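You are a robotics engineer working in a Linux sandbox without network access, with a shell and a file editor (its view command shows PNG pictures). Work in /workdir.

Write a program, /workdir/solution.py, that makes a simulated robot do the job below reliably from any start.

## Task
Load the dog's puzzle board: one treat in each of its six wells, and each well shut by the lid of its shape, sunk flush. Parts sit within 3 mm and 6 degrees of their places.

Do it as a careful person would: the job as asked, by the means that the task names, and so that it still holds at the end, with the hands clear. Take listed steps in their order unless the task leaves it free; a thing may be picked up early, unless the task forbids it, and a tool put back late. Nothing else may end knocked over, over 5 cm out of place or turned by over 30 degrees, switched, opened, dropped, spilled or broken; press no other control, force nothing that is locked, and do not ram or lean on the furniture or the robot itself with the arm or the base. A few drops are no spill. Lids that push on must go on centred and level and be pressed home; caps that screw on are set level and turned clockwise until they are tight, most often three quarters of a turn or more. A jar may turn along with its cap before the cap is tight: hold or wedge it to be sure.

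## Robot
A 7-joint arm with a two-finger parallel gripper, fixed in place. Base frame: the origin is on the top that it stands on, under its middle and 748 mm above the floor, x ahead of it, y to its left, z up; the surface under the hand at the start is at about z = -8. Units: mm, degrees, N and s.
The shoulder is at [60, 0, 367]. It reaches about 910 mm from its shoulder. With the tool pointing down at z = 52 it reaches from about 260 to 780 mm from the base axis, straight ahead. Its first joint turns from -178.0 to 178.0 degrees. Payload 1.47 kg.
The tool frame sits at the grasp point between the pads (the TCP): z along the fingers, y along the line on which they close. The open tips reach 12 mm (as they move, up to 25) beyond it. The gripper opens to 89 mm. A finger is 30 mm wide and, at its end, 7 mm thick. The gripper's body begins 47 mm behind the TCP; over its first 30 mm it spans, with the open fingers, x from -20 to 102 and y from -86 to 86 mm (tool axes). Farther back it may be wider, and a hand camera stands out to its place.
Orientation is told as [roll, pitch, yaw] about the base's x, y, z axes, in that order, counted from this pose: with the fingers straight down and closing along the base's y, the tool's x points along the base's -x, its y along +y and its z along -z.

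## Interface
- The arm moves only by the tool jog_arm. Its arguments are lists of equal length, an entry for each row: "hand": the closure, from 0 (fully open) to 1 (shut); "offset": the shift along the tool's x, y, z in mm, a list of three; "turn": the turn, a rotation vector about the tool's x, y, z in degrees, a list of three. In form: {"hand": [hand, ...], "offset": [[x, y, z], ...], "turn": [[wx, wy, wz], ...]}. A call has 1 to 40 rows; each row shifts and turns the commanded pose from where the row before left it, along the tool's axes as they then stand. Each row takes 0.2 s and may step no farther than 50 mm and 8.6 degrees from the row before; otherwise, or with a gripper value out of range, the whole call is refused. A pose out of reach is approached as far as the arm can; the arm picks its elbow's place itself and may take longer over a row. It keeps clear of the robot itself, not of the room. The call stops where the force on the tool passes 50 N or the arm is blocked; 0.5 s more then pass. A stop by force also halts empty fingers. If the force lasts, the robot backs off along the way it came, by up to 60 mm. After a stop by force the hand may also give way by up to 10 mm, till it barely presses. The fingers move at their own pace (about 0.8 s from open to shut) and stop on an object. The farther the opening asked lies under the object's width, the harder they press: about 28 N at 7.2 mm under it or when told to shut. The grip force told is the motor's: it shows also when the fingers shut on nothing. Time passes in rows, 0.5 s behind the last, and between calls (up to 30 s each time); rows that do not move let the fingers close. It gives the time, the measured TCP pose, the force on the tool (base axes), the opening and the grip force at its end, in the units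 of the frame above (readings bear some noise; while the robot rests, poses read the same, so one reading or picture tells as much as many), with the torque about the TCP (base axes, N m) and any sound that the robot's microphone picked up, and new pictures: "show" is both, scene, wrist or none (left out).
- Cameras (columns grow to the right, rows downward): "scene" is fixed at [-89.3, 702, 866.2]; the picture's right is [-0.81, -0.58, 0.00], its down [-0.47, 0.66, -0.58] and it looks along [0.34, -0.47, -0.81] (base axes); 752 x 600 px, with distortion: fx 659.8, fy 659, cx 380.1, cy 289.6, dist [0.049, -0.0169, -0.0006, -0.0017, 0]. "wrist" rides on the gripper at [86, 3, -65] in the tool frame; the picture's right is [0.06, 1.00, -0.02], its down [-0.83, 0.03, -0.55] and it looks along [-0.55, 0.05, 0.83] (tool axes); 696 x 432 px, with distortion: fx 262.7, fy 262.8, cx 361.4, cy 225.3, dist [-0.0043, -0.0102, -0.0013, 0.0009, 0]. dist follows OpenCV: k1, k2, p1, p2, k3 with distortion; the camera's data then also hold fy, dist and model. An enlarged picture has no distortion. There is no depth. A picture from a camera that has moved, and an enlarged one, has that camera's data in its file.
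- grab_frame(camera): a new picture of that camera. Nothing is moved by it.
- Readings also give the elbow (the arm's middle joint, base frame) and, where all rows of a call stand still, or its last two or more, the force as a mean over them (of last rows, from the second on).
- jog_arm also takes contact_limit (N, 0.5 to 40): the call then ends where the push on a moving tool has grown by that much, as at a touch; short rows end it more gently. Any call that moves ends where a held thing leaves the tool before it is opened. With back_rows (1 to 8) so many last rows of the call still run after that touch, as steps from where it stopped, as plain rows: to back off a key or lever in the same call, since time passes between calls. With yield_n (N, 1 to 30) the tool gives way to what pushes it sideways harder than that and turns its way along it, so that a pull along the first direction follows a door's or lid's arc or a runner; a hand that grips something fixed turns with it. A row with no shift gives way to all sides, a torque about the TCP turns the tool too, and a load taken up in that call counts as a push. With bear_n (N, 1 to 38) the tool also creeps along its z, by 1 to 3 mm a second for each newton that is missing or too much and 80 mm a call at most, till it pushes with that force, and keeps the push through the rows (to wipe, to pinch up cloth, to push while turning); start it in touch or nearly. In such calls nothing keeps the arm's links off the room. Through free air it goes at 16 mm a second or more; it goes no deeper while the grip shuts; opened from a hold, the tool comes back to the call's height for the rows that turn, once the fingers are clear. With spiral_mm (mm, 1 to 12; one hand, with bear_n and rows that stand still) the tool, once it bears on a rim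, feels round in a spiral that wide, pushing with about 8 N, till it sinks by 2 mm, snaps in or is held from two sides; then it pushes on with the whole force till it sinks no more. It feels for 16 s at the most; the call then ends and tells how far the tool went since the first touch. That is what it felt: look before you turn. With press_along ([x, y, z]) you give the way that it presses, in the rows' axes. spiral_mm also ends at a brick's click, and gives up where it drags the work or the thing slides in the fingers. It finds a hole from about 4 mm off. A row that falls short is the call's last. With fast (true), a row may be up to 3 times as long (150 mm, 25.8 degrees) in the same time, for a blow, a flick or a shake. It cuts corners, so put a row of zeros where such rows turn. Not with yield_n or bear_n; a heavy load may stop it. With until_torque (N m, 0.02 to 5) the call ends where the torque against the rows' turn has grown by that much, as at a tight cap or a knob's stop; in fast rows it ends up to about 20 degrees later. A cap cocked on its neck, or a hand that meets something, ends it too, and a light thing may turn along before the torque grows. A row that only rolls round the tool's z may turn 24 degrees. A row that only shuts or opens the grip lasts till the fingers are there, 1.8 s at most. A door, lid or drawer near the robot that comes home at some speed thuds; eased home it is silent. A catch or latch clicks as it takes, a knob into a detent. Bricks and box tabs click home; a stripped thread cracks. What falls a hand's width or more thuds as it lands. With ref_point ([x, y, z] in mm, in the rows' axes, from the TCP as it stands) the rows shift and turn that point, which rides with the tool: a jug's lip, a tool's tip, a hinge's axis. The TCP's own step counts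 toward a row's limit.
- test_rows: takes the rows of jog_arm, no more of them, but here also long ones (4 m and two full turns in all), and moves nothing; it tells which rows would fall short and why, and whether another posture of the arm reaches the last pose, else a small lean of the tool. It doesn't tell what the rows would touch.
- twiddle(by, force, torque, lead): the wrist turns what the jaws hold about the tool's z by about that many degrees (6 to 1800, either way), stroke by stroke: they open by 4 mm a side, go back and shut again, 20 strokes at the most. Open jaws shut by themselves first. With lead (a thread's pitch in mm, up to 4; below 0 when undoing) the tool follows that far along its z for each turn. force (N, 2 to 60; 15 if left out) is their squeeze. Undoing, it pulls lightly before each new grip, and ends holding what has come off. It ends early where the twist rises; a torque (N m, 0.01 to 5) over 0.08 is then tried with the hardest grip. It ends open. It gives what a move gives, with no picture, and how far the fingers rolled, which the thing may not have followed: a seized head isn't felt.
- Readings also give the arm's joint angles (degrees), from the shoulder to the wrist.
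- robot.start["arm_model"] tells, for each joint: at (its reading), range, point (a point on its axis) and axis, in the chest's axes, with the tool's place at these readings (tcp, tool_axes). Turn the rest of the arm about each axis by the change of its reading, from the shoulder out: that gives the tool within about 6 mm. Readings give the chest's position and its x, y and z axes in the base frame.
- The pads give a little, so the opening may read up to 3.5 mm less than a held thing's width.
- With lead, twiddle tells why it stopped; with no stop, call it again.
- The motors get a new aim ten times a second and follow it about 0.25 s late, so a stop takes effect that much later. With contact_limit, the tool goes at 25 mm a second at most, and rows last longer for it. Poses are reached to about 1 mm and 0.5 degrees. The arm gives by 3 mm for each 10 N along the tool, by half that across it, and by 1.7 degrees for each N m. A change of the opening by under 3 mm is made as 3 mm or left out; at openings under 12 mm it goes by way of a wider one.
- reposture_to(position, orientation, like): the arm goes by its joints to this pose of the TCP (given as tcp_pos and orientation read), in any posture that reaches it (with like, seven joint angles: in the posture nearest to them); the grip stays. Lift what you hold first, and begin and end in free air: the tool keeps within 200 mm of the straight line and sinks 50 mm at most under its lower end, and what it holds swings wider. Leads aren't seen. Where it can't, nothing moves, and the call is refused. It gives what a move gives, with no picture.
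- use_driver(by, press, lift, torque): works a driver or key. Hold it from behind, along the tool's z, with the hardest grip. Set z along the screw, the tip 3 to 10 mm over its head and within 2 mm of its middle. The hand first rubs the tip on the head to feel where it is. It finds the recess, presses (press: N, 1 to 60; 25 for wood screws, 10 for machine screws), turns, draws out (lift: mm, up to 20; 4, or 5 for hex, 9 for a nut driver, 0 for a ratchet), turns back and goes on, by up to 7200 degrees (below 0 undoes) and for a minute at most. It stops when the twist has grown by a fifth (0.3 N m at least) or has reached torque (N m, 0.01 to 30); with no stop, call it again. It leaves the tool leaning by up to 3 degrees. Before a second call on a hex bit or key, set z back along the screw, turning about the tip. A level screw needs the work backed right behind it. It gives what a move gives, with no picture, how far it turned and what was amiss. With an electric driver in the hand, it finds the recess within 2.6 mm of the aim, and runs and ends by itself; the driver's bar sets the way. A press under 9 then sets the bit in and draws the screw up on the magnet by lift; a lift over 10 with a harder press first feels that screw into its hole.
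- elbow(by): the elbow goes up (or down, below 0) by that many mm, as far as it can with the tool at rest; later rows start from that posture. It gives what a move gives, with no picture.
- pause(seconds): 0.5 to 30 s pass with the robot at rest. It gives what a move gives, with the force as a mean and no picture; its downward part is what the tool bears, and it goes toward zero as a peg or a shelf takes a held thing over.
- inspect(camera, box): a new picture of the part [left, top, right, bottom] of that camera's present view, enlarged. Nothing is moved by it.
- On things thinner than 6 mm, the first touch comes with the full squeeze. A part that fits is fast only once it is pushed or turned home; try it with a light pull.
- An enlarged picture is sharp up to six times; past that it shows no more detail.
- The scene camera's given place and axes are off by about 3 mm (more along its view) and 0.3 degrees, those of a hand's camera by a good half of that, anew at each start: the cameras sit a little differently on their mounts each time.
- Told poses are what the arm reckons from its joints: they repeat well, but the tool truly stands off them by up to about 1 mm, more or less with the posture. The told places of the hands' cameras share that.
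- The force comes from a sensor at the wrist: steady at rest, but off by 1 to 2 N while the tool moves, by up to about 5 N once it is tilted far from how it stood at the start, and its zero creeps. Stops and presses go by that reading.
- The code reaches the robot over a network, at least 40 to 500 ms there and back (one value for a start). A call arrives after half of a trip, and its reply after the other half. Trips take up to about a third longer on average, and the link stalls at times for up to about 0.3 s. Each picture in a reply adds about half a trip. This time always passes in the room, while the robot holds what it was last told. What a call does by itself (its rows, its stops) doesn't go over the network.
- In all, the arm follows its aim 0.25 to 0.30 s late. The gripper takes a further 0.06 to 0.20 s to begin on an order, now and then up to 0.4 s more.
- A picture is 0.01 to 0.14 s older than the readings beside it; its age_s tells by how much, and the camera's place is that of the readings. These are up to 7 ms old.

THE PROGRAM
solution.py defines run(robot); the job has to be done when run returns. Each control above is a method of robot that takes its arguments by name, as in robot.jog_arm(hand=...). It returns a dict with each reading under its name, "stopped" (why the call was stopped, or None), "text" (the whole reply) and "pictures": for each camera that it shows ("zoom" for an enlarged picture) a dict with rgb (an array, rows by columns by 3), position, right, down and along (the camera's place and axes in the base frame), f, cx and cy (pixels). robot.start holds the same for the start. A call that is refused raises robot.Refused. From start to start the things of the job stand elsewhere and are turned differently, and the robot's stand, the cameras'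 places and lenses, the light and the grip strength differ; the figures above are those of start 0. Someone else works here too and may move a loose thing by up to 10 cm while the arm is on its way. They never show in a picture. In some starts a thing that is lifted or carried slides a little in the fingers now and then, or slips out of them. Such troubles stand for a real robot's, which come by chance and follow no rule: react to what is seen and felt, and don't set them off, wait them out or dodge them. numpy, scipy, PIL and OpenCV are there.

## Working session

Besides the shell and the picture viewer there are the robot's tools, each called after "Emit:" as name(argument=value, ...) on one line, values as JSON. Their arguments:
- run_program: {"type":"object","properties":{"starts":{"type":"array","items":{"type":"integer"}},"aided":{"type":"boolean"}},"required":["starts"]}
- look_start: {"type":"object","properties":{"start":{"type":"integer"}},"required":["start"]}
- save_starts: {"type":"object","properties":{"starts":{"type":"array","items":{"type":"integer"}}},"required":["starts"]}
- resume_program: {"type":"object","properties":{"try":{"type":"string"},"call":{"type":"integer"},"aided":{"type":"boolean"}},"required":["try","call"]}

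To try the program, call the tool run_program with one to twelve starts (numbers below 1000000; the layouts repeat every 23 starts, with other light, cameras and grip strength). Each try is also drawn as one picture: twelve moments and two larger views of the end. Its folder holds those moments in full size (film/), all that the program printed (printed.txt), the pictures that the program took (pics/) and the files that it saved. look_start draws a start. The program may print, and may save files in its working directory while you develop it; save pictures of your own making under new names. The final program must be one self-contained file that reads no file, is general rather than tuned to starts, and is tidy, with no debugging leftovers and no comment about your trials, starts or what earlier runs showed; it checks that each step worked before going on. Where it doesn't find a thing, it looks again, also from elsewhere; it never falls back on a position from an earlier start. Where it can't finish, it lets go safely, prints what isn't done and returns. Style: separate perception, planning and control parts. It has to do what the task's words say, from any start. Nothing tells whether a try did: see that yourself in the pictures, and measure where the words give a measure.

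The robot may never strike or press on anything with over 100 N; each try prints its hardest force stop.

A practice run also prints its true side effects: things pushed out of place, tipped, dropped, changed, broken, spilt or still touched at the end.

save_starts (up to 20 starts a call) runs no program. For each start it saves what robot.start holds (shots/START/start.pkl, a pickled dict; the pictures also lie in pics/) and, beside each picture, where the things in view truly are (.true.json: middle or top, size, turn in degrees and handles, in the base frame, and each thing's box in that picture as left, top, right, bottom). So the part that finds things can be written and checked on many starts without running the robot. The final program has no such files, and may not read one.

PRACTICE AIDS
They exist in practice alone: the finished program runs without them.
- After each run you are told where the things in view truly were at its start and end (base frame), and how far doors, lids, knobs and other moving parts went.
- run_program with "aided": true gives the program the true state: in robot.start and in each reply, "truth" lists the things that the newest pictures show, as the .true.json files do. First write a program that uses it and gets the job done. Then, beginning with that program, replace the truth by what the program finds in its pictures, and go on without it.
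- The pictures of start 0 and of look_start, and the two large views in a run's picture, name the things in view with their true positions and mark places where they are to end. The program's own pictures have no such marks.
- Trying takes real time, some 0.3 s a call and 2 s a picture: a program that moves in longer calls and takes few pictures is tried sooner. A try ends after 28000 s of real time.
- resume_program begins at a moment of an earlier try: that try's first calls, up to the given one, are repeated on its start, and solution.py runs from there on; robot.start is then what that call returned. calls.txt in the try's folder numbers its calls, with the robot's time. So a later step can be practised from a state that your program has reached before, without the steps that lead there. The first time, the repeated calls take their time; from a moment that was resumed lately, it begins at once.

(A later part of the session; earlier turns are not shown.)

Emit:
run_program(starts=[258,120,534,29,32,34,26,30], aided=true)

```text
start 258: the program ran to its end; ended at 739 s after 398 calls; force stops 0; side effects: none; picture: runs/014_start258/film.png
truly, at the start (base frame, mm): dog puzzle board middle [506.0, -159.0, 10.0], turned -26.0 degrees; dog treat middle [356.0, -411.0, 4.0], turned 111.0 degrees; round lid middle [412.0, 278.0, 8.0], turned -97.0 degrees; dog treat middle [358.0, -450.0, 4.0], turned 165.0 degrees; triangular lid middle [317.0, 39.0, 8.0], turned 48.0 degrees; dog treat middle [348.0, -526.0, 4.0], turned -38.0 degrees; square lid middle [426.0, 130.0, 8.0], turned 23.0 degrees; dog treat middle [410.0, -394.0, 4.0], turned 72.0 degrees; oval lid middle [522.0, 147.0, 8.0], turned 87.0 degrees; dog treat middle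 [406.0, -456.0, 4.0], turned -78.0 degrees; hexagonal lid middle [270.0, 232.0, 8.0], turned 169.0 degrees; dog treat middle [413.0, -507.0, 4.0], turned -125.0 degrees; pentagonal lid middle [275.0, 312.0, 8.0], turned -144.0 degrees
truly, at the end (base frame, mm): dog puzzle board middle [506.0, -159.0, 10.0], turned -26.0 degrees; dog treat middle [567.0, -238.0, 7.0], turned 136.0 degrees; round lid middle [412.0, 278.0, 8.0], turned -97.0 degrees; triangular lid middle [492.0, -191.0, 36.0], turned -26.0 degrees; dog treat middle [445.0, -82.0, 7.0], turned 12.0 degrees; square lid middle [390.0, 81.0, 8.0], turned 25.0 degrees; dog treat middle [605.0, -158.0, 7.0], turned 106.0 degrees; oval lid middle [522.0, 147.0, 8.0], turned 87.0 degrees; dog treat middle [406.0, -161.0, 7.0], turned -74.0 degrees; hexagonal lid middle [270.0, 232.0, 8.0], turned 169.0 degrees; dog treat middle [525.0, -119.0, 7.0], turned -89.0 degrees; pentagonal lid middle [275.0, 312.0, 8.0], turned -144.0 degrees
Setback: the thing no longer lies as it was seen.
Setback: no treat is to be seen.
Setback: no treat is to be seen.
Setback: no treat is to be seen.
Setback: no treat is to be seen.
Setback: no treat is to be seen.
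Setback: no treat is to be seen.
Setback: no treat is to be seen.
Setback: no treat is to be seen.
Setback: no treat is to be seen.
Setback: no treat is to be seen.
Setback: no treat is to be seen.
Setback: no treat is to be seen.
Setback: no treat is to be seen.
Setback: no treat is to be seen.
Setback: no treat is to be seen.
Setback: no treat is to be seen.
Not done: the pentagonal well lacks its lid.
Not done: the square well lacks its lid.
Not done: the hexagonal well lacks its lid.
Not done: the triangular well lacks its treat and its lid.
Not done: the oval well lacks its lid.
Not done: the round well lacks its lid.
Not done: the last look over the board.
cpu 55s

start 120: the program ran to its end; ended at 446 s after 263 calls; force stops 0; side effects: none; picture: runs/014_start120/film.png
truly, at the start (base frame, mm): dog puzzle board middle [506.0, -159.0, 10.0], turned -26.0 degrees; dog treat middle [356.0, -411.0, 4.0], turned 111.0 degrees; round lid middle [412.0, 278.0, 8.0], turned -97.0 degrees; dog treat middle [358.0, -450.0, 4.0], turned 165.0 degrees; triangular lid middle [317.0, 39.0, 8.0], turned 48.0 degrees; dog treat middle [348.0, -526.0, 4.0], turned -38.0 degrees; square lid middle [426.0, 130.0, 8.0], turned 23.0 degrees; dog treat middle [410.0, -394.0, 4.0], turned 72.0 degrees; oval lid middle [522.0, 147.0, 8.0], turned 87.0 degrees; dog treat middle [406.0, -456.0, 4.0], turned -78.0 degrees; hexagonal lid middle [270.0, 232.0, 8.0], turned 169.0 degrees; dog treat middle [413.0, -507.0, 4.0], turned -125.0 degrees; pentagonal lid middle [275.0, 312.0, 8.0], turned -144.0 degrees
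truly, at the end (base frame, mm): dog puzzle board middle [506.0, -159.0, 10.0], turned -26.0 degrees; round lid middle [406.0, -161.0, 36.0], turned -166.0 degrees; triangular lid middle [492.0, -190.0, 36.0], turned -26.0 degrees; square lid middle [568.0, -239.0, 36.0], turned -25.0 degrees; oval lid middle [445.0, -81.0, 36.0], turned 155.0 degrees; hexagonal lid middle [526.0, -119.0, 36.0], turned 94.0 degrees; pentagonal lid middle [603.0, -158.0, 36.0], turned 118.0 degrees; treat tray middle [379.0, -466.0, -1.0], turned -96.0 degrees
Done: each of the six wells holds a treat and is shut by its lid.
cpu 27s

start 534: the program ran to its end; ended at 745 s after 408 calls; force stops 0; side effects: none; picture: runs/014_start534/film.png
truly, at the start (base frame, mm): dog puzzle board middle [506.0, -159.0, 10.0], turned -26.0 degrees; dog treat middle [356.0, -411.0, 4.0], turned 111.0 degrees; round lid middle [412.0, 278.0, 8.0], turned -97.0 degrees; dog treat middle [358.0, -450.0, 4.0], turned 165.0 degrees; triangular lid middle [317.0, 39.0, 8.0], turned 48.0 degrees; dog treat middle [348.0, -526.0, 4.0], turned -38.0 degrees; square lid middle [426.0, 130.0, 8.0], turned 23.0 degrees; dog treat middle [410.0, -394.0, 4.0], turned 72.0 degrees; oval lid middle [522.0, 147.0, 8.0], turned 87.0 degrees; dog treat middle [406.0, -456.0, 4.0], turned -78.0 degrees; hexagonal lid middle [270.0, 232.0, 8.0], turned 169.0 degrees; dog treat middle [413.0, -507.0, 4.0], turned -125.0 degrees; pentagonal lid middle [275.0, 312.0, 8.0], turned -144.0 degrees
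truly, at the end (base frame, mm): dog puzzle board middle [506.0, -159.0, 10.0], turned -26.0 degrees; round lid middle [412.0, 278.0, 8.0], turned -97.0 degrees; triangular lid middle [492.0, -190.0, 36.0], turned -26.0 degrees; dog treat middle [444.0, -79.0, 7.0], turned 15.0 degrees; square lid middle [568.0, -238.0, 36.0], turned -25.0 degrees; dog treat middle [604.0, -157.0, 7.0], turned 105.0 degrees; oval lid middle [466.0, 91.0, 8.0], turned 88.0 degrees; dog treat middle [405.0, -160.0, 7.0], turned -74.0 degrees; hexagonal lid middle [270.0, 232.0, 8.0], turned 169.0 degrees; dog treat middle [526.0, -119.0, 7.0], turned -91.0 degrees; pentagonal lid middle [275.0, 312.0, 8.0], turned -144.0 degrees
Setback: the thing no longer lies as it was seen.
Setback: no treat is to be seen.
Setback: no treat is to be seen.
Setback: no treat is to be seen.
Setback: no treat is to be seen.
Setback: no treat is to be seen.
Setback: no treat is to be seen.
Setback: no treat is to be seen.
Setback: no treat is to be seen.
Setback: no treat is to be seen.
Setback: no treat is to be seen.
Setback: no treat is to be seen.
Setback: no treat is to be seen.
Setback: no treat is to be seen.
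Setback: no treat is to be seen.
Setback: no treat is to be seen.
Setback: no treat is to be seen.
Not done: the pentagonal well lacks its lid.
Not done: the square well lacks its treat and its lid.
Not done: the hexagonal well lacks its lid.
Not done: the triangular well lacks its treat and its lid.
Not done: the oval well lacks its lid.
Not done: the round well lacks its lid.
Not done: the last look over the board.
cpu 52s

start 29: the program ran to its end; ended at 351 s after 161 calls; force stops 0; side effects: none; picture: runs/014_start29/film.png
truly, at the start (base frame, mm): dog puzzle board middle [433.0, -85.0, 19.0], turned 116.0 degrees; dog treat middle [366.0, 196.0, 11.0], turned 17.0 degrees; round lid middle [344.0, -376.0, 16.0], turned 27.0 degrees; dog treat middle [325.0, 220.0, 11.0], turned -77.0 degrees; triangular lid middle [617.0, -382.0, 16.0], turned 72.0 degrees; dog treat middle [273.0, 244.0, 11.0], turned 132.0 degrees; square lid middle [672.0, -58.0, 16.0], turned -14.0 degrees; dog treat middle [334.0, 162.0, 11.0], turned -77.0 degrees; oval lid middle [481.0, -495.0, 16.0], turned 10.0 degrees; dog treat middle [293.0, 154.0, 11.0], turned 90.0 degrees; hexagonal lid middle [490.0, -326.0, 16.0], turned 145.0 degrees; dog treat middle [242.0, 167.0, 11.0], turned -115.0 degrees; pentagonal lid middle [775.0, -329.0, 16.0], turned -122.0 degrees; treat tray middle [309.0, 187.0, 4.0], turned 161.0 degrees
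truly, at the end (base frame, mm): dog puzzle board middle [433.0, -85.0, 19.0], turned 116.0 degrees; dog treat middle [387.0, -107.0, 15.0], turned -33.0 degrees; round lid middle [344.0, -376.0, 16.0], turned 27.0 degrees; dog treat middle [477.0, -65.0, 15.0], turned -120.0 degrees; triangular lid middle [617.0, -382.0, 16.0], turned 72.0 degrees; dog treat middle [432.0, -198.0, 15.0], turned 59.0 degrees; square lid middle [428.0, 12.0, 56.0], turned 27.0 degrees; dog treat middle [340.0, -15.0, 15.0], turned -104.0 degrees; oval lid middle [481.0, -495.0, 16.0], turned 10.0 degrees; dog treat middle [433.0, 26.0, 15.0], turned 65.0 degrees; hexagonal lid middle [490.0, -326.0, 16.0], turned 145.0 degrees; dog treat middle [525.0, -153.0, 15.0], turned -177.0 degrees; pentagonal lid middle [775.0, -329.0, 16.0], turned -122.0 degrees; treat tray middle [309.0, 187.0, 4.0], turned 161.0 degrees
Setback: the arm did not get where it was sent.
Setback: there is no free place on the table.
Setback: there is no free place on the table.
Setback: there is no free place on the table.
Setback: there is no free place on the table.
Setback: there is no free place on the table.
Setback: there is no free place on the table.
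Setback: there is no free place on the table.
Setback: there is no free place on the table.
Setback: there is no free place on the table.
Setback: there is no free place on the table.
Setback: there is no free place on the table.
Setback: there is no free place on the table.
Setback: there is no free place on the table.
Setback: there is no free place on the table.
Setback: there is no free place on the table.
Setback: there is no free place on the table.
Setback: there is no free place on the table.
Not done: the round well lacks its lid.
Not done: the oval well lacks its lid.
Not done: the triangular well lacks its lid.
Not done: the hexagonal well lacks its lid.
Not done: the square well lacks its lid.
Not done: the pentagonal well lacks its lid.
Not done: the last look over the board.
cpu 82s

start 32: the program ran to its end; ended at 506 s after 295 calls; force stops 0; side effects: none; picture: runs/014_start32/film.png
truly, at the start (base frame, mm): dog puzzle board middle [464.0, -67.0, 11.0], turned -56.0 degrees; dog treat middle [184.0, -240.0, 4.0], turned -24.0 degrees; round lid middle [593.0, 236.0, 9.0], turned 81.0 degrees; dog treat middle [197.0, -275.0, 4.0], turned -179.0 degrees; triangular lid middle [398.0, 312.0, 9.0], turned 166.0 degrees; dog treat middle [154.0, -299.0, 4.0], turned 88.0 degrees; square lid middle [671.0, 133.0, 9.0], turned 23.0 degrees; dog treat middle [236.0, -240.0, 4.0], turned -9.0 degrees; oval lid middle [708.0, -39.0, 9.0], turned -163.0 degrees; dog treat middle [241.0, -299.0, 4.0], turned 58.0 degrees; hexagonal lid middle [596.0, 80.0, 9.0], turned 29.0 degrees; dog treat middle [205.0, -328.0, 4.0], turned -118.0 degrees; pentagonal lid middle [758.0, 195.0, 9.0], turned 147.0 degrees
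truly, at the end (base frame, mm): dog puzzle board middle [464.0, -67.0, 11.0], turned -56.0 degrees; round lid middle [373.0, -16.0, 38.0], turned 58.0 degrees; triangular lid middle [417.0, -89.0, 38.0], turned 64.0 degrees; square lid middle [479.0, -171.0, 38.0], turned -56.0 degrees; oval lid middle [451.0, 37.0, 38.0], turned 125.0 degrees; hexagonal lid middle [503.0, -40.0, 38.0], turned 4.0 degrees; pentagonal lid middle [553.0, -117.0, 38.0], turned 88.0 degrees; treat tray middle [200.0, -287.0, -2.0], turned -114.0 degrees
Setback: the arm did not get where it was sent.
Setback: the fingers are empty.
Done: each of the six wells holds a treat and is shut by its lid.
cpu 31s

start 34: the program ran to its end; ended at 770 s after 432 calls; force stops 0; side effects: none; picture: runs/014_start34/film.png
truly, at the start (base frame, mm): dog puzzle board middle [362.0, 123.0, 18.0], turned 144.0 degrees; dog treat middle [315.0, -114.0, 12.0], turned 120.0 degrees; round lid middle [685.0, 366.0, 16.0], turned -120.0 degrees; triangular lid middle [722.0, 180.0, 16.0], turned -56.0 degrees; square lid middle [763.0, 294.0, 16.0], turned 67.0 degrees; dog treat middle [345.0, -144.0, 12.0], turned 173.0 degrees; oval lid middle [490.0, 245.0, 16.0], turned -119.0 degrees; dog treat middle [299.0, -182.0, 12.0], turned 39.0 degrees; hexagonal lid middle [542.0, 368.0, 16.0], turned 41.0 degrees; pentagonal lid middle [510.0, 505.0, 16.0], turned 1.0 degrees
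truly, at the end (base frame, mm): dog puzzle board middle [362.0, 123.0, 18.0], turned 144.0 degrees; round lid middle [467.0, 107.0, 46.0], turned 102.0 degrees; triangular lid middle [385.0, 172.0, 46.0], turned 25.0 degrees; square lid middle [795.0, 224.0, 16.0], turned 64.0 degrees; oval lid middle [412.0, 31.0, 46.0], turned 144.0 degrees; dog treat middle [313.0, 217.0, 15.0], turned 120.0 degrees; hexagonal lid middle [334.0, 85.0, 46.0], turned 24.0 degrees; pentagonal lid middle [255.0, 141.0, 46.0], turned 73.0 degrees
Setback: the arm did not get where it was sent.
Setback: the arm did not get where it was sent.
Setback: the arm did not get where it was sent.
Setback: the arm did not get where it was sent.
Setback: the arm did not get where it was sent.
Setback: the arm did not get where it was sent.
Setback: no lid is to be seen.
Setback: no lid is to be seen.
Setback: no lid is to be seen.
Setback: no lid is to be seen.
Setback: no lid is to be seen.
Setback: no lid is to be seen.
Setback: no lid is to be seen.
Setback: no lid is to be seen.
Setback: no lid is to be seen.
Setback: no lid is to be seen.
Setback: no lid is to be seen.
Not done: the square well lacks its lid.
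Not done: the last look over the board.
cpu 53s

start 26: the program ran to its end; ended at 644 s after 350 calls; force stops 0; side effects: none; picture: runs/014_start26/film.png
truly, at the start (base frame, mm): dog puzzle board middle [399.0, 25.0, 9.0], turned -111.0 degrees; dog treat middle [218.0, -245.0, 3.0], turned -3.0 degrees; round lid middle [571.0, 392.0, 7.0], turned -104.0 degrees; dog treat middle [202.0, -302.0, 3.0], turned 19.0 degrees; triangular lid middle [301.0, 343.0, 7.0], turned 17.0 degrees; dog treat middle [170.0, -321.0, 3.0], turned 20.0 degrees; square lid middle [776.0, 246.0, 7.0], turned -95.0 degrees; dog treat middle [260.0, -243.0, 3.0], turned -70.0 degrees; oval lid middle [647.0, 164.0, 7.0], turned 161.0 degrees; dog treat middle [244.0, -285.0, 3.0], turned 75.0 degrees; hexagonal lid middle [463.0, 210.0, 7.0], turned -84.0 degrees; dog treat middle [202.0, -353.0, 3.0], turned -33.0 degrees; pentagonal lid middle [280.0, 257.0, 7.0], turned -106.0 degrees
truly, at the end (base frame, mm): dog puzzle board middle [399.0, 25.0, 9.0], turned -111.0 degrees; round lid middle [389.0, 128.0, 36.0], turned -114.0 degrees; triangular lid middle [354.0, 52.0, 36.0], turned 9.0 degrees; square lid middle [323.0, -45.0, 36.0], turned -21.0 degrees; oval lid middle [475.0, 95.0, 36.0], turned -110.0 degrees; hexagonal lid middle [442.0, 8.0, 36.0], turned -111.0 degrees; pentagonal lid middle [408.0, -80.0, 36.0], turned 178.0 degrees
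Setback: the lid does not go into its well.
Done: each of the six wells holds a treat and is shut by its lid.
cpu 33s

start 30: the program ran to its end; ended at 614 s after 348 calls; force stops 0; side effects: none; picture: runs/014_start30/film.png
truly, at the start (base frame, mm): dog puzzle board middle [501.0, 44.0, 18.0], turned 156.0 degrees; dog treat middle [306.0, -87.0, 12.0], turned -125.0 degrees; round lid middle [882.0, 123.0, 16.0], turned -112.0 degrees; dog treat middle [242.0, -144.0, 12.0], turned 99.0 degrees; triangular lid middle [551.0, 281.0, 16.0], turned -156.0 degrees; dog treat middle [194.0, -174.0, 12.0], turned -79.0 degrees; square lid middle [734.0, -10.0, 16.0], turned 164.0 degrees; dog treat middle [328.0, -167.0, 12.0], turned -166.0 degrees; oval lid middle [796.0, 270.0, 16.0], turned -2.0 degrees; dog treat middle [285.0, -164.0, 12.0], turned 53.0 degrees; hexagonal lid middle [653.0, 155.0, 16.0], turned 169.0 degrees; dog treat middle [241.0, -204.0, 12.0], turned 107.0 degrees; pentagonal lid middle [688.0, 260.0, 16.0], turned -160.0 degrees; treat tray middle [259.0, -154.0, 5.0], turned -149.0 degrees
truly, at the end (base frame, mm): dog puzzle board middle [501.0, 44.0, 18.0], turned 156.0 degrees; dog treat middle [604.0, 49.0, 14.0], turned -106.0 degrees; round lid middle [882.0, 123.0, 16.0], turned -112.0 degrees; triangular lid middle [489.0, 48.0, 53.0], turned 153.0 degrees; dog treat middle [570.0, -38.0, 14.0], turned -34.0 degrees; square lid middle [435.0, 125.0, 45.0], turned 156.0 degrees; oval lid middle [796.0, 270.0, 16.0], turned -2.0 degrees; hexagonal lid middle [483.0, 1.0, 45.0], turned 156.0 degrees; dog treat middle [521.0, 86.0, 14.0], turned 165.0 degrees; pentagonal lid middle [399.0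, 37.0, 45.0], turned -132.0 degrees; treat tray middle [259.0, -155.0, 5.0], turned -149.0 degrees
Setback: the lid does not go into its well.
Setback: the held thing is hard to make out.
Setback: there is no free place on the table.
Setback: there is no free place on the table.
Setback: there is no free place on the table.
Setback: there is no free place on the table.
Setback: there is no free place on the table.
Setback: there is no free place on the table.
Setback: there is no free place on the table.
Setback: there is no free place on the table.
Setback: there is no free place on the table.
Setback: there is no free place on the table.
Setback: there is no free place on the table.
Setback: there is no free place on the table.
Setback: there is no free place on the table.
Setback: there is no free place on the table.
Setback: there is no free place on the table.
Setback: there is no free place on the table.
Not done: the round well lacks its lid.
Not done: the oval well lacks its lid.
Not done: the triangular well lacks its lid.
Not done: the last look over the board.
cpu 76s
```

```bash
cd /workdir && ls && wc -l src/*.py && cat src/a_models.py src/b_perception.py
```

```text
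bench.py
bench2.py
brief.py
build.sh
col.py
col2.py
col3.py
devsol.py
dump.py
e1.py
e2.py
e3.py
e4.py
e5.py
ed.py
fitb.py
fitl.py
geo.py
lg.py
mont.py
ov.py
pics
pk.py
pk2.py
pk3.py
pk4.py
pk5.py
plate.py
pockets.pkl
pockets2.pkl
rec.pkl
replay.py
runs
shots
show.py
solution.py
src
start0
t1.py
t2.py
t3.py
t4.py
t5.py
t6.py
t7.py
xlib.py
  274 src/a_models.py
  559 src/b_perception.py
  325 src/c_planning.py
  129 src/d_control.py
  400 src/e_job.py
   60 src/z_dev.py
 1747 total
"""Load the dog's puzzle board: a treat into each well, then each well shut by its lid.

Units are mm, degrees and N; poses are in the robot's base frame unless said otherwise.
The parts of this file: models, perception, planning, control, and the job that joins them.
"""
import copy
import itertools
from dataclasses import dataclass, field, replace

import cv2
import numpy as np
from scipy import ndimage
from scipy.optimize import least_squares, linear_sum_assignment
from scipy.spatial.transform import Rotation


class Setback(Exception):
    """A step did not work out; the job looks again and tries anew."""


class Loss(Setback):
    """A treat or a lid is not where it should be; it may lie anywhere, also on the board."""


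# ======================================================================================
# Models: poses, the puzzle's parts, the robot's hand and stand
# ======================================================================================

UP = np.array([0.0, 0.0, 1.0])


def turned(vector):
    """The rotation matrix of a rotation vector in degrees."""
    return Rotation.from_rotvec(vector, degrees=True).as_matrix()


def turn_of(matrix):
    return Rotation.from_matrix(matrix).as_rotvec(degrees=True)


def spin(angle):
    return turned(UP * angle)


def wrapped(angle):
    return (angle + 180.0) % 360.0 - 180.0


def bearing(vector):
    return np.degrees(np.arctan2(vector[1], vector[0]))


def length(vectors):
    return np.linalg.norm(vectors, axis=-1)


def apart(a, b):
    """The level distance between two places."""
    return length(np.asarray(a)[..., :2] - np.asarray(b)[..., :2])


def polygon(half_x, half_y=None, z=0.0, sides=32, phase=0.0):
    """The corners of a regular polygon whose sides lie half_x and half_y from its middle."""
    angles = np.radians(phase + 360.0 * np.arange(sides) / sides)
    halves = np.array([half_x, half_y or half_x]) / np.cos(np.pi / sides)
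    return np.c_[halves * np.c_[np.cos(angles), np.sin(angles)], np.full(sides, z)]


def box(xs, ys, zs):
    return np.array(list(itertools.product(xs, ys, zs)), float)


class Pose:
    """A rigid placement; a @ b is b, given in the axes of a."""

    def __init__(self, pos=(0.0, 0.0, 0.0), rot=None):
        self.pos = np.array(pos, float)
        self.rot = np.eye(3) if rot is None else rot

    def __matmul__(self, other):
        return Pose(self.apply(other.pos), self.rot @ other.rot)

    def apply(self, points):
        return np.asarray(points) @ self.rot.T + self.pos

    def inverse(self):
        return Pose(-self.pos @ self.rot, self.rot.T)

    def raised(self, height):
        return Pose(self.pos + UP * height, self.rot)

    def nudged(self, change):
        """Shifted by change[:3] and turned about its own origin by change[3:]."""
        return Pose(self.pos + change[:3], turned(change[3:]) @ self.rot)

    def levelled(self):
        return Pose(self.pos, spin(self.heading))

    @property
    def heading(self):
        return bearing(self.rot[:, 0])

    @property
    def tilt(self):
        return np.degrees(np.arccos(np.clip(self.rot[2, 2], -1.0, 1.0)))


# The puzzle's parts are given at scale 1; their common scale is measured on the board.

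@dataclass(frozen=True)
class Shape:
    name: str
    sides: int
    phase: float
    half_x: float
    half_y: float
    period: int  # the least turn after which the lid fits again

    def outline(self, grown=0.0, z=0.0):
        return polygon(self.half_x + grown, self.half_y + grown, z, self.sides, self.phase)


SHAPES = (
    Shape("round", 32, 0.0, 28.9, 28.9, 15),
    Shape("triangular", 3, 90.0, 21.5, 21.5, 120),
    Shape("square", 4, 45.0, 26.0, 26.0, 90),
    Shape("oval", 16, 11.25, 35.0, 24.0, 180),
    Shape("hexagonal", 6, 90.0, 27.8, 27.8, 60),
    Shape("pentagonal", 5, 90.0, 25.9, 25.9, 72),
)
BOARD_HALF = (154.8, 104.8)
BOARD_HEIGHT = 38.0
WELL_PLACES = box((-95.0, 0.0, 95.0), (-47.5, 47.5), (0.0,))
WELL_PLAY = 0.72
POCKET_RADIUS = 17.5
CHAMFER = 1.0
LID_THICKNESS = 8.0
LID_HEIGHT = 33.6
KNOB_WIDTH = 21.6
KNOB_GRIP_HEIGHT = 28.0
TREAT_WIDTH = 18.6
TREAT_HEIGHT = 16.5


def lid_solid(shape, scale):
    """A lid as convex parts (plate, neck, head), with the origin under its knob."""
    head = KNOB_WIDTH / 2
    parts = (
        [shape.outline(z=1.3), shape.outline(z=LID_THICKNESS - 0.5)],
        [polygon(8.8, z=z, sides=16) for z in (LID_THICKNESS, 25.0)],
        [polygon(head - inset, z=LID_HEIGHT - below, sides=24)
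         for inset, below in ((0.0, 7.5), (0.0, 2.0), (0.6, 0.6), (2.0, 0.0))],
    )
    return [np.vstack(rings) * scale for rings in parts]


def treat_solid(scale):
    """A treat as one block with rounded edges, with the origin under its middle."""
    rounding = 3.1
    half = TREAT_WIDTH / 2 - rounding
    corners = box((-half, half), (-half, half), (rounding, TREAT_HEIGHT - rounding))
    ways = box((0, 1), (0, 1), (0, 1))[1:]
    outward = box((-1, 1), (-1, 1), (-1, 1))[:, None] * ways / length(ways)[:, None]
    return [(corners[:, None] + rounding * outward).reshape(-1, 3) * scale]


@dataclass(eq=False)
class Well:
    shape: Shape
    place: Pose  # on the board at scale 1
    filled: bool = False
    lid: "Thing" = None  # the lid that sits in it

    @property
    def shut(self):
        return self.lid is not None


@dataclass
class Board:
    pose: Pose  # the middle of its top face
    scale: float
    wells: list = field(default_factory=list)

    @property
    def top(self):
        return self.pose.pos[2]

    @property
    def foot(self):
        return self.top - BOARD_HEIGHT * self.scale

    def mouth(self, well):
        return self.pose @ Pose(well.place.pos * self.scale, well.place.rot)

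    def seat(self, well):
        """The pose of the well's lid when it is sunk flush."""
        return self.mouth(well).raised(-LID_THICKNESS * self.scale)

    def corners(self, depths=(0.0,), grown=0.0):
        x, y = np.add(BOARD_HALF, grown)
        return self.pose.apply(box((-x, x), (-y, y), np.negative(depths)) * self.scale)

    def ground(self, point):
        """The height of the board or the table under a point."""
        return self.top if self.covers(point) else self.foot

    def covers(self, points, margin=0.0):
        local = self.pose.inverse().apply(points)[..., :2]
        return np.all(np.abs(local) < np.multiply(BOARD_HALF, self.scale) + margin, axis=-1)


@dataclass
class Thing:
    """A measured loose part; shape is None for a treat."""
    shape: Shape
    scale: float
    pose: Pose
    colour: np.ndarray
    sunk: bool = False  # a lid that lies in a well, which hides the sides of its plate

    @property
    def solid(self):
        if self.shape is None:
            return treat_solid(self.scale)
        hidden = LID_THICKNESS / 2 if self.sunk else 0.0
        return [part[part[:, 2] > hidden] for part in lid_solid(self.shape, self.scale)]

    @property
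    def width(self):
        """Where the fingers take it."""
        return (KNOB_WIDTH if self.shape else TREAT_WIDTH) * self.scale

    @property
    def open_gap(self):
        return self.width + (14.0 if self.shape else 10.0)


FULL_GAP = 89.0
FINGER_HALF_WIDTH = 15.0
SHOULDER = np.array([60.0, 0.0, 367.0])
UPPER_ARM, FOREARM, WRIST_OFFSET, TOOL_LENGTH = 297.7, 351.2, 76.0, 246.8
STAND_PLATE = ((-137.0, 142.0), (-132.0, 216.0), (68.0, 101.0))
STAND_POLE = (-98.0, 167.0)
FINGERS_DOWN = np.diag([1.0, -1.0, -1.0])


def tool_rot(heading, lean=0.0):
    """The tool with its camera side toward heading and its fingers leaning that way."""
    return spin(heading) @ turned([0.0, -lean, 0.0]) @ FINGERS_DOWN


def tip_reach(gap):
    """How far the finger tips stand beyond the TCP at this opening."""
    return float(np.interp(gap, [0.0, 20.0, 40.0, 65.0, 89.0], [24.0, 24.5, 23.5, 19.5, 12.0]))


def tip_height(tool, gap):
    """The height of the finger tips' lowest corner."""
    x, y = FINGER_HALF_WIDTH, gap / 2 + 7.0
    return tool.apply(box((-x, x), (-y, y), (tip_reach(gap),)))[:, 2].min()


def hand_boxes(gap):
    """The gripper as x, y and z ranges in tool axes; the last one is the camera."""
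    tip, half = tip_reach(gap), gap / 2
    finger = (((0, 7), (-42, 0)), ((3, 13), (-50, -13)), ((3, 24), (-60, -39)),
              ((0, 44), (-85, -56)))
    boxes = [((-15.5, 15.5), side * np.add(ys, half), np.add(zs, tip))
             for side in (-1, 1) for ys, zs in finger]
    return boxes + [((-23, 23), (-53, 53), (-80, -47)), ((-40, 40), (-53, 53), (-200, -80)),
                    ((-57, -25), (-18, 18), (-125, -74)), ((68, 108), (-22, 22), (-92, -47))]


# ======================================================================================
# Perception
# ======================================================================================

def camera_pose(picture):
    axes = np.array([picture["right"], picture["down"], picture["along"]]).T
    return Pose(picture["position"], Rotation.from_matrix(axes).as_matrix())


class View:
    """An undistorted picture of the hand's camera, with the parts that the hand hides."""

    def __init__(self, picture, tool, gap, mount_error):
        self.f = picture["f"]
        self.centre = np.array([picture["cx"], picture["cy"]])
        rgb = np.ascontiguousarray(picture["rgb"])
        self.clear = np.ones(rgb.shape[:2], bool)
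        if picture.get("dist") is not None:
            lens = np.array([[self.f, 0, self.centre[0]],
                             [0, picture["fy"], self.centre[1]], [0, 0, 1]])
            distortion = np.array(picture["dist"], float)
            rgb = cv2.undistort(rgb, lens, distortion)
            self.clear = cv2.undistort(np.float32(self.clear), lens, distortion) > 0.99
        self.told = camera_pose(picture)
        self.correct(mount_error)
        self.rgb = np.float32(rgb)
        self.light = np.log(self.rgb.mean(axis=2) + 8)
        smooth = cv2.GaussianBlur(self.rgb, (0, 0), 0.8)
        # Red over green and green over blue, much the same in light and in shade.
        self.colour = -np.diff(smooth, axis=2) / (smooth.mean(axis=2, keepdims=True) + 10)
        for ranges in hand_boxes(gap)[:-1]:
            grown = [(min(span) - 1.5, max(span) + 1.5) for span in ranges]
            self.clear &= ~self.cover(tool.apply(box(*grown)))

    def correct(self, mount_error):
        self.camera = self.told @ Pose().nudged(mount_error)

    def in_axes_of(self, frame):
        view = copy.copy(self)
        view.camera = frame.inverse() @ self.camera
        return view

    def project(self, points):
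        local = (points - self.camera.pos) @ self.camera.rot
        return self.centre + self.f * local[..., :2] / np.maximum(local[..., 2:], 3.0)

    def on_plane(self, pixels, z):
        slopes = (pixels - self.centre) / self.f
        rays = np.insert(slopes, 2, 1.0, axis=-1) @ self.camera.rot.T
        return self.camera.pos + rays * (z - self.camera.pos[2]) / rays[..., 2:]

    def pixel_size(self, point):
        return (point - self.camera.pos) @ self.camera.rot[:, 2] / self.f

    def cover(self, points):
        """The pixels that the convex hull of these points covers."""
        mask = np.zeros(self.clear.shape, np.uint8)
        pixels = np.int32(np.clip(self.project(points), -30000, 30000).round())
        return cv2.fillConvexPoly(mask, cv2.convexHull(pixels), 1) > 0

    def sees(self, points):
        return sample(self.clear, self.project(points)) > 0.99


def sample(image, pixels):
    """An image's values at fractional pixels; zero outside it."""
    grid = np.float32(pixels if pixels.ndim == 3 else pixels.reshape(1, -1, 2))
    values = cv2.remap(np.float32(image), grid, None, cv2.INTER_LINEAR)
    return values.reshape(pixels.shape[:-1] + image.shape[2:])


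def level_grid(middle, cells, step):
    offsets = np.arange(-cells, cells + 1) * step
    xs, ys = np.meshgrid(offsets, offsets)
    return middle + np.dstack([xs, ys, np.zeros_like(xs)])


def depth_inside(mask):
    return cv2.distanceTransform(np.uint8(mask), cv2.DIST_L2, 5)


def commonest_green(colours):
    """The most frequent of those colours that the dull green table can have."""
    counts, *edges = np.histogram2d(*colours.T, bins=40, range=((-0.45, -0.01), (-0.25, 0.45)))
    peak = np.unravel_index(ndimage.gaussian_filter(counts, 1.5).argmax(), counts.shape)
    return np.array([edge[index:index + 2].mean() for edge, index in zip(edges, peak)])


class TopView:
    """A view redrawn as seen from straight above, on a level plane."""

    def __init__(self, view, z, step):
        self.step = step
        cells = int(1.4 * (view.camera.pos[2] - z) / step)
        self.points = level_grid([*view.camera.pos[:2], z], cells, step)
        self.pixels = view.project(self.points)
        self.seen = self.take(view.clear & ~view.cover(box(*STAND_PLATE))) > 0.99
        self.colour, self.light = self.take(view.colour), self.take(view.light)
        self.table_colour = commonest_green(self.colour[self.seen])
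        self.table = self.seen & (length(self.colour - self.table_colour) < 0.12)

    def take(self, image):
        return sample(image, self.pixels)

    def at(self, layer, points):
        return sample(layer, (points - self.points[0, 0])[..., :2] / self.step)


# ---- The board -----------------------------------------------------------------------

def board_template(heading, scale, step):
    """Weights that ask for wood on the board's top, and for none in its wells or around it."""
    local = level_grid(np.zeros(3), int(225 / step), step) @ spin(heading) / scale
    outside = (np.abs(local[..., :2]) - BOARD_HALF).max(axis=-1)
    to_well = length(local[:, :, None] - WELL_PLACES).min(axis=-1)
    top, wells, around = (outside < 0) & (to_well > 33), to_well < 20, abs(outside - 10) < 10
    return np.float32(top / top.sum() - 0.6 * wells / wells.sum() - 0.4 * around / around.sum())


def spot_board(view, z, scales):
    """The board's rough pose and how well it matches there (2 at best)."""
    top = TopView(view, z, 5.0)
    brightest = cv2.morphologyEx(top.light, cv2.MORPH_CLOSE, np.ones((17, 17)))
    redness, yellowness = top.colour[..., 0], top.colour[..., 1]
    wood = ((redness > -0.07) & (redness < 0.45) & (yellowness > -0.02) & (yellowness < 0.55)
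            & (top.light > brightest - 0.25) & (~top.table | (top.light > np.log(240))))
    evidence = np.float32(np.where(wood, 1, -1) * top.seen)
    best = (-np.inf, None)
    for heading, scale in itertools.product(range(0, 180, 4), scales):
< truncated lines 458-603 >
...EIGHT), grown=6.0))
    if searched:
        pockets = [board.seat(well).apply(polygon(POCKET_RADIUS + 3.0)) for well in board.wells]
        mouths = [board.mouth(well).apply(well.shape.outline(2.5) * board.scale)
                  for well in board.wells]
        rest = view.clear.copy()
        for outlines, spread in ((pockets, 0.45), (mouths, 0.15), ([board.corners()], 0.17)):
            zone = rest & np.any([view.cover(outline) for outline in outlines], axis=0)
            woody = zone & (length(view.colour - (0.2, 0.25)) < 0.35)
            if woody.any():
                wood = np.median(view.colour[woody], axis=0)
                whole[zone] = length(view.colour[zone] - wood) < spread
            rest &= ~zone
    for well in board.wells:
        if well.shut:
            lid = [well.shape.outline(4.0, LID_THICKNESS), polygon(15.0, z=LID_HEIGHT + 3)]
            whole |= view.cover(board.seat(well).apply(np.vstack(lid) * board.scale))
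    return whole


def in_pocket(view, pixel, board):
    return any(apart(view.on_plane(pixel, seat.pos[2]), seat.pos) < 0.8 * POCKET_RADIUS
               for seat in map(board.seat, board.wells))


def blobs(top, mask, least, most):
    """The cells at the middles of a mask's blobs of a radius in this range, the widest first."""
    girth = cv2.GaussianBlur(depth_inside(mask) * top.step, (0, 0), 1.0)
    window = np.ones((2 * int(9 / top.step) + 1,) * 2)
    peaks = np.argwhere((girth > least) & (girth < most) & (girth == cv2.dilate(girth, window)))
    return sorted(map(tuple, peaks), key=lambda cell: -girth[cell])


def find_spots(view, top, board, searched):
    """The lids (broad and vivid) and treats (small and brown) that a top view shows."""
    shown = top.seen & (top.light > np.log(24))
    if board is not None:
        shown &= top.take(board_pixels(view, board, searched)) < 0.5
    paleness = np.interp(top.light, np.log([200, 240]), [1.0, 0.65])
    vivid = (shown & (length(top.colour - top.table_colour) > 0.19 * paleness)
             & (length(top.colour) > 0.26 * paleness))
    vivid |= ndimage.binary_fill_holes(vivid) & ~top.table
    disc = cv2.getStructuringElement(cv2.MORPH_ELLIPSE, (2 * int(18 / top.step) + 1,) * 2)
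    redness = np.ascontiguousarray(top.colour[..., 0])
    excess = cv2.morphologyEx(redness, cv2.MORPH_TOPHAT, disc)
    ruddy = shown & (redness > 0.1) & (excess > 0.05 + 0.3 * cv2.dilate(excess, disc))
    spots = []
    for is_lid, cells in ((True, blobs(top, vivid, 15.5, 40)), (False, blobs(top, ruddy, 4.5, 15))):
        for cell in cells:
            pos = top.points[cell]
            red, yellow = np.median(top.at(top.colour, pos + polygon(4.0)), axis=0)
            likely = is_lid or (0.17 < red < 0.95 and -0.08 < yellow < 0.6)
            if searched and board.covers(view.on_plane(top.pixels[cell], board.top)):
                dark = top.light[cell] < top.at(top.light, pos + polygon(24.0)).max() - 0.35
                likely &= is_lid or (dark and not in_pocket(view, top.pixels[cell], board))
                pos = view.on_plane(top.pixels[cell], board.top + 10.0)
            if likely and all(apart(pos, spot.pos) > (44 if spot.is_lid else 15) for spot in spots):
                spots.append(Spot(is_lid, pos))
    return spots


class TableMap:
    """Where loose things and bare table were last seen."""

    STEP = 5.0

    def __init__(self):
        self.spots = []
        self.on_board = False  # whether something may have fallen onto the board
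        self.cells = level_grid(np.zeros(3), 220, self.STEP)
        self.green = self.ground = np.zeros(self.cells.shape[:2], bool)

    def update(self, view, board):
        """Take in a wide view; gives the spots that it shows."""
        z = 12.0 + (0.0 if board is None else board.foot)
        height = view.camera.pos[2] - z
        top = TopView(view, z, height / 250)
        self.update_ground(top, board)

        def in_sight(spot):
            around = spot.pos + polygon(22.0 if spot.is_lid else 10.0)
            return (apart(spot.pos, view.camera.pos) < 1.1 * height
                    and top.at(top.seen, around).min() > 0.5)

        fresh = [spot for spot in find_spots(view, top, board, self.on_board)
                 if in_sight(spot) and self.surrounds(spot) and apart(spot.pos, SHOULDER) < 920]
        self.spots = fresh + [
            old for old in self.spots if not in_sight(old) and not any(
                new.is_lid == old.is_lid and apart(new.pos, old.pos) < 20 for new in fresh)]
        return fresh

    def update_ground(self, top, board):
        """The ground is the largest connected stretch of green, together with the board."""
        self.green = np.where(top.at(top.seen, self.cells) > 0.99,
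                              top.at(top.table, self.cells) > 0.3, self.green)
        ground = depth_inside(self.green) * self.STEP > 6.0
        if board is not None:
            ground |= board.covers(self.cells, margin=45.0)
        parts, _ = ndimage.label(ground)
        self.ground = parts == 1 + np.bincount(parts.ravel(), minlength=2)[1:].argmax()

    def surrounds(self, spot):
        radii = range(40, 110 if spot.is_lid else 200, 8)
        rays = spot.pos + np.array([polygon(radius) for radius in radii]) - self.cells[0, 0]
        return sample(self.ground, rays[..., :2] / self.STEP).max(axis=0).mean() > 0.6

    def of_kind(self, is_lid):
        return [spot for spot in self.spots if spot.is_lid == is_lid]

    def is_table(self, place):
        return self.ground[apart(self.cells, place) < 200].mean() > 0.5

    def free_places(self, radius):
        free = depth_inside(self.green & self.ground) * self.STEP > radius
        return self.cells[::3, ::3][free[::3, ::3]]


def trace(view, inner, outer):
    """The outline (pixels) and colour of the thing that shows at inner, and not at outer."""
    looks = np.dstack([view.colour, 0.15 * cv2.GaussianBlur(view.light, (0, 0), 0.8)])
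    inner, outer = (view.project(points[view.sees(points)]) for points in (inner, outer))
    if len(inner) < 5 or len(outer) < 10:
        raise Setback("the thing is out of sight")
    own = np.median(sample(looks, inner), axis=0)
    others = np.unique(np.round(sample(looks, outer) / 0.08), axis=0) * 0.08
    others = others[length(others - own) > 0.3 * length(own[:2])]
    to_own = length(looks - own)
    mask = view.clear & (to_own < 0.7 * length(own[:2]))
    for other in others:
        mask[mask] = to_own[mask] < length(looks[mask] - other)
    mask = cv2.morphologyEx(np.uint8(mask), cv2.MORPH_OPEN, np.ones((3, 3)))
    contours = cv2.findContours(mask, cv2.RETR_EXTERNAL, cv2.CHAIN_APPROX_NONE)[0]
    hits = [sum(cv2.pointPolygonTest(contour, tuple(pixel), False) > 0 for pixel in inner)
            if len(contour) > 40 else 0 for contour in contours]
    if max(hits, default=0) < 0.3 * len(inner):
        raise Setback("nothing stands out where the thing should be")
    rough = contours[int(np.argmax(hits))][:, 0].astype(float)
    tangents = ndimage.gaussian_filter1d(rough, 3.0, axis=0, order=1, mode="wrap")
    normals = tangents[:, ::-1] * (1, -1) / (length(tangents)[:, None] + 1e-9)
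    lines = rough[:, None] + np.arange(-4.0, 4.1, 0.25)[:, None] * normals[:, None]
    hues = np.diff(sample(view.rgb, lines), axis=2)
    slopes = length(ndimage.gaussian_filter1d(hues, 3.0, axis=1, order=1, mode="nearest"))
    outline = lines[np.arange(len(lines)), slopes.argmax(axis=1)]
    outline = outline[(sample(view.clear, lines) > 0.99).all(axis=1)]
    if len(outline) < 20:
        raise Setback("too little of the thing shows")
    return outline[::max(1, len(outline) // 150)], own[:2]


def trace_at(view, is_lid, middle):
    """Trace the lid or treat whose bulk lies about this point."""
    radii = ((5.0, 10.0, 15.0), (54.0, 60.0)) if is_lid else ((2.0, 4.0), (21.0, 25.0))
    facing = Pose(middle, np.eye(3) if is_lid else view.camera.rot)
    return trace(view, *(facing.apply(np.vstack([polygon(r) for r in rings])) for rings in radii))


def hull_sides(corners):
    """The start, run and outward normal of each side of the convex hull of these pixels."""
    hull = corners[cv2.convexHull(np.float32(corners), returnPoints=False)[:, 0]]
    sides = np.roll(hull, -1, axis=0) - hull
    return hull, sides, sides[:, ::-1] * (1, -1) / (length(sides)[:, None] + 1e-9)


def beyond_solid(view, solid, pose, pixels):
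    """How many mm the pixels lie outside a solid's silhouette; below zero inside it."""
    hulls = [hull_sides(view.project(pose.apply(part))) for part in solid]
    gaps = [(pixels @ normals.T - (starts * normals).sum(axis=1)).max(axis=1)
            for starts, _, normals in hulls]
    return np.min(gaps, axis=0) * view.pixel_size(pose.pos)


def silhouette(view, solid, pose):
    """Pixels along the part of a solid's silhouette that is in sight, and the normals there."""
    spacing = 0.8 / view.pixel_size(pose.pos)
    marks = []
    for part in solid:
        starts, sides, normals = hull_sides(view.project(pose.apply(part)))
        ends = np.r_[0.0, np.cumsum(length(sides))]
        places = np.interp(np.arange(0.0, ends[-1] - 0.1, spacing), ends, np.arange(len(ends)))
        index = np.int32(places)
        marks.append(np.c_[starts[index] + sides[index] * (places % 1)[:, None], normals[index]])
    pixels, normals = np.hsplit(np.vstack(marks), 2)
    shown = ((beyond_solid(view, solid, pose, pixels) > -0.1)
             & (sample(view.clear, pixels + 4 * normals) > 0.99)
             & (sample(view.clear, pixels - 4 * normals) > 0.99))
    return pixels[shown], normals[shown]


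def snap(view, thing, reach):
    """The colour edges within reach (mm) of a thing's silhouette, and how many were sought."""
    pixels, normals = silhouette(view, thing.solid, thing.pose)
    if len(pixels) < 12:
        raise Setback("the thing is out of sight")
    span = reach / view.pixel_size(thing.pose.pos) + 3.0
    lines = pixels[:, None] + np.arange(-span, span, 0.5)[:, None] * normals[:, None]
    hues = np.diff(sample(view.rgb, lines), axis=2)
    slopes = length(ndimage.gaussian_filter1d(hues, 2.0, axis=1, order=1, mode="nearest"))
    unlike = length(sample(view.colour, lines) - thing.colour)
    unlike[sample(view.clear, lines) < 0.99] = np.nan
    leaving = np.nan_to_num(unlike[:, 12:] - unlike[:, :-12])
    scores = slopes[:, 6:-6] * np.clip(leaving - 0.08, 0.0, 0.5)
    edges = lines[np.arange(len(lines)), scores.argmax(axis=1) + 6]
    return edges[scores.max(axis=1) > 0], len(pixels)


def fit_solid(solid, sightings, guess, leeway):
    """The pose at which a solid has the outlines seen, and its misfit in mm."""
    def misses(change):
        pose = guess.nudged(change)
        return np.concatenate([beyond_solid(view, solid, pose, outline)
                               for view, outline in sightings])

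    change = robust_fit(misses, np.zeros(6), leeway, "soft_l1", 1.0)
    change = robust_fit(misses, change, leeway, "cauchy", 0.3)
    return guess.nudged(change), np.minimum(np.abs(misses(change)), 3.0).mean()


def follow(thing, view, leeway, sightings=(), reaches=(9.0, 3.0, 1.2)):
    """The thing as a view shows it near its known pose, and the share of its outline that fits."""
    guess = thing.pose
    for reach in reaches:
        outline, sought = snap(view, thing, reach)
        if len(outline) < 10:
            return thing, 0.0
        pose, _ = fit_solid(thing.solid, [*sightings, (view, outline)], guess, leeway)
        thing = replace(thing, pose=pose)
    return thing, np.sum(np.abs(beyond_solid(view, thing.solid, pose, outline)) < 0.7) / sought


def recognise(view, spot, board, shapes):
    """The lid (of one of these shapes) or the treat at a spot, from one view from above."""
    outline, colour = trace_at(view, spot.is_lid, spot.pos)
    ground = board.ground(spot.pos)
    middle = view.on_plane(outline, ground + 9.0).mean(axis=0)
    guesses = [Thing(shape, board.scale, Pose([*middle[:2], ground], spin(heading)), colour)
               for shape in (shapes if spot.is_lid else [None])
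               for heading in range(0, shape.period if shape else 90, 30)]
    lying_flat, lying_askew = (50, 50, 1, 0.3, 0.3, 200), (50, 50, 30, 40, 40, 200)
    for leeway, needed in ((lying_flat, 0.75), (lying_askew, 0.65 if spot.is_lid else 0.55)):
        fits = [fit_solid(guess.solid, [(view, outline)], guess.pose, leeway) for guess in guesses]
        best = np.argmin([misfit for _, misfit in fits])
        thing, agreement = follow(replace(guesses[best], pose=fits[best][0]), view, leeway,
                                  reaches=(3.0, 1.2))
        note("recognise", thing, agreement=agreement, misfit=fits[best][1], next=min([f[1] for f, t in zip(fits, guesses) if t.shape != thing.shape], default=0))  # DEV
        if agreement > needed:
            break
    else:
        raise Setback("the spot is no part of the puzzle")
    outline, _ = snap(view, thing, 1.2)
    # One view tells little of the height, but nothing lies under the ground.
    thing.pose = thing.pose.raised(max(0.0, ground - thing.pose.pos[2]))
    thing.sunk = any(well.shape == thing.shape and sits_in(view, board, well, thing)
                     for well in board.wells if apart(board.seat(well).pos, spot.pos) < 20)
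    return thing, (view, outline[::3])


def pin_down(thing, sighting, view):
    """The thing's pose from an earlier sighting together with a view from another side."""
    tilt = (5.0 if thing.shape else 0.3) + thing.pose.tilt
    thing, agreement = follow(thing, view, (20, 20, 20, tilt, tilt, 50), [sighting])
    note("pin", thing, agreement=agreement)  # DEV
    if agreement < 0.5:
        raise Setback("the thing no longer lies as it was seen")
    return thing if thing.pose.tilt > 3.5 else replace(thing, pose=thing.pose.levelled())


def find_in_hand(view, tool, held):
    """A held thing as it sits now; it may have slid, or swung between the pads."""
    for leeway, needed in (((1.5, 0.7, 1, 0.5, 3, 2), 0.95), ((8, 1, 8, 1, 15, 10), 0.5)):
        thing, agreement = follow(held, view.in_axes_of(tool), leeway)
        note("held", replace(thing, pose=tool @ thing.pose), agreement=agreement, change=np.r_[thing.pose.pos - held.pose.pos, turn_of(thing.pose.rot @ held.pose.rot.T)])  # DEV
        if agreement > needed:
            return thing
    raise Setback("the held thing is hard to make out")


def sits_in(view, board, well, lid):
    """Whether the lid's top shows just where it does when it is sunk in the well."""
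    seat = board.seat(well)
    seen, agreement = follow(replace(lid, pose=seat, sunk=True), view,
                             (3, 3, 0.001, 0.001, 0.001, 2), reaches=(4.0, 1.2))
    offset = seat.inverse() @ seen.pose
    note("sits", well=well.shape.name, agreement=agreement, off=offset.pos, turn=turn_of(offset.rot))  # DEV
    return agreement > 0.6 and length(offset.pos) < 2.5 and abs(offset.heading) < 6.0
```

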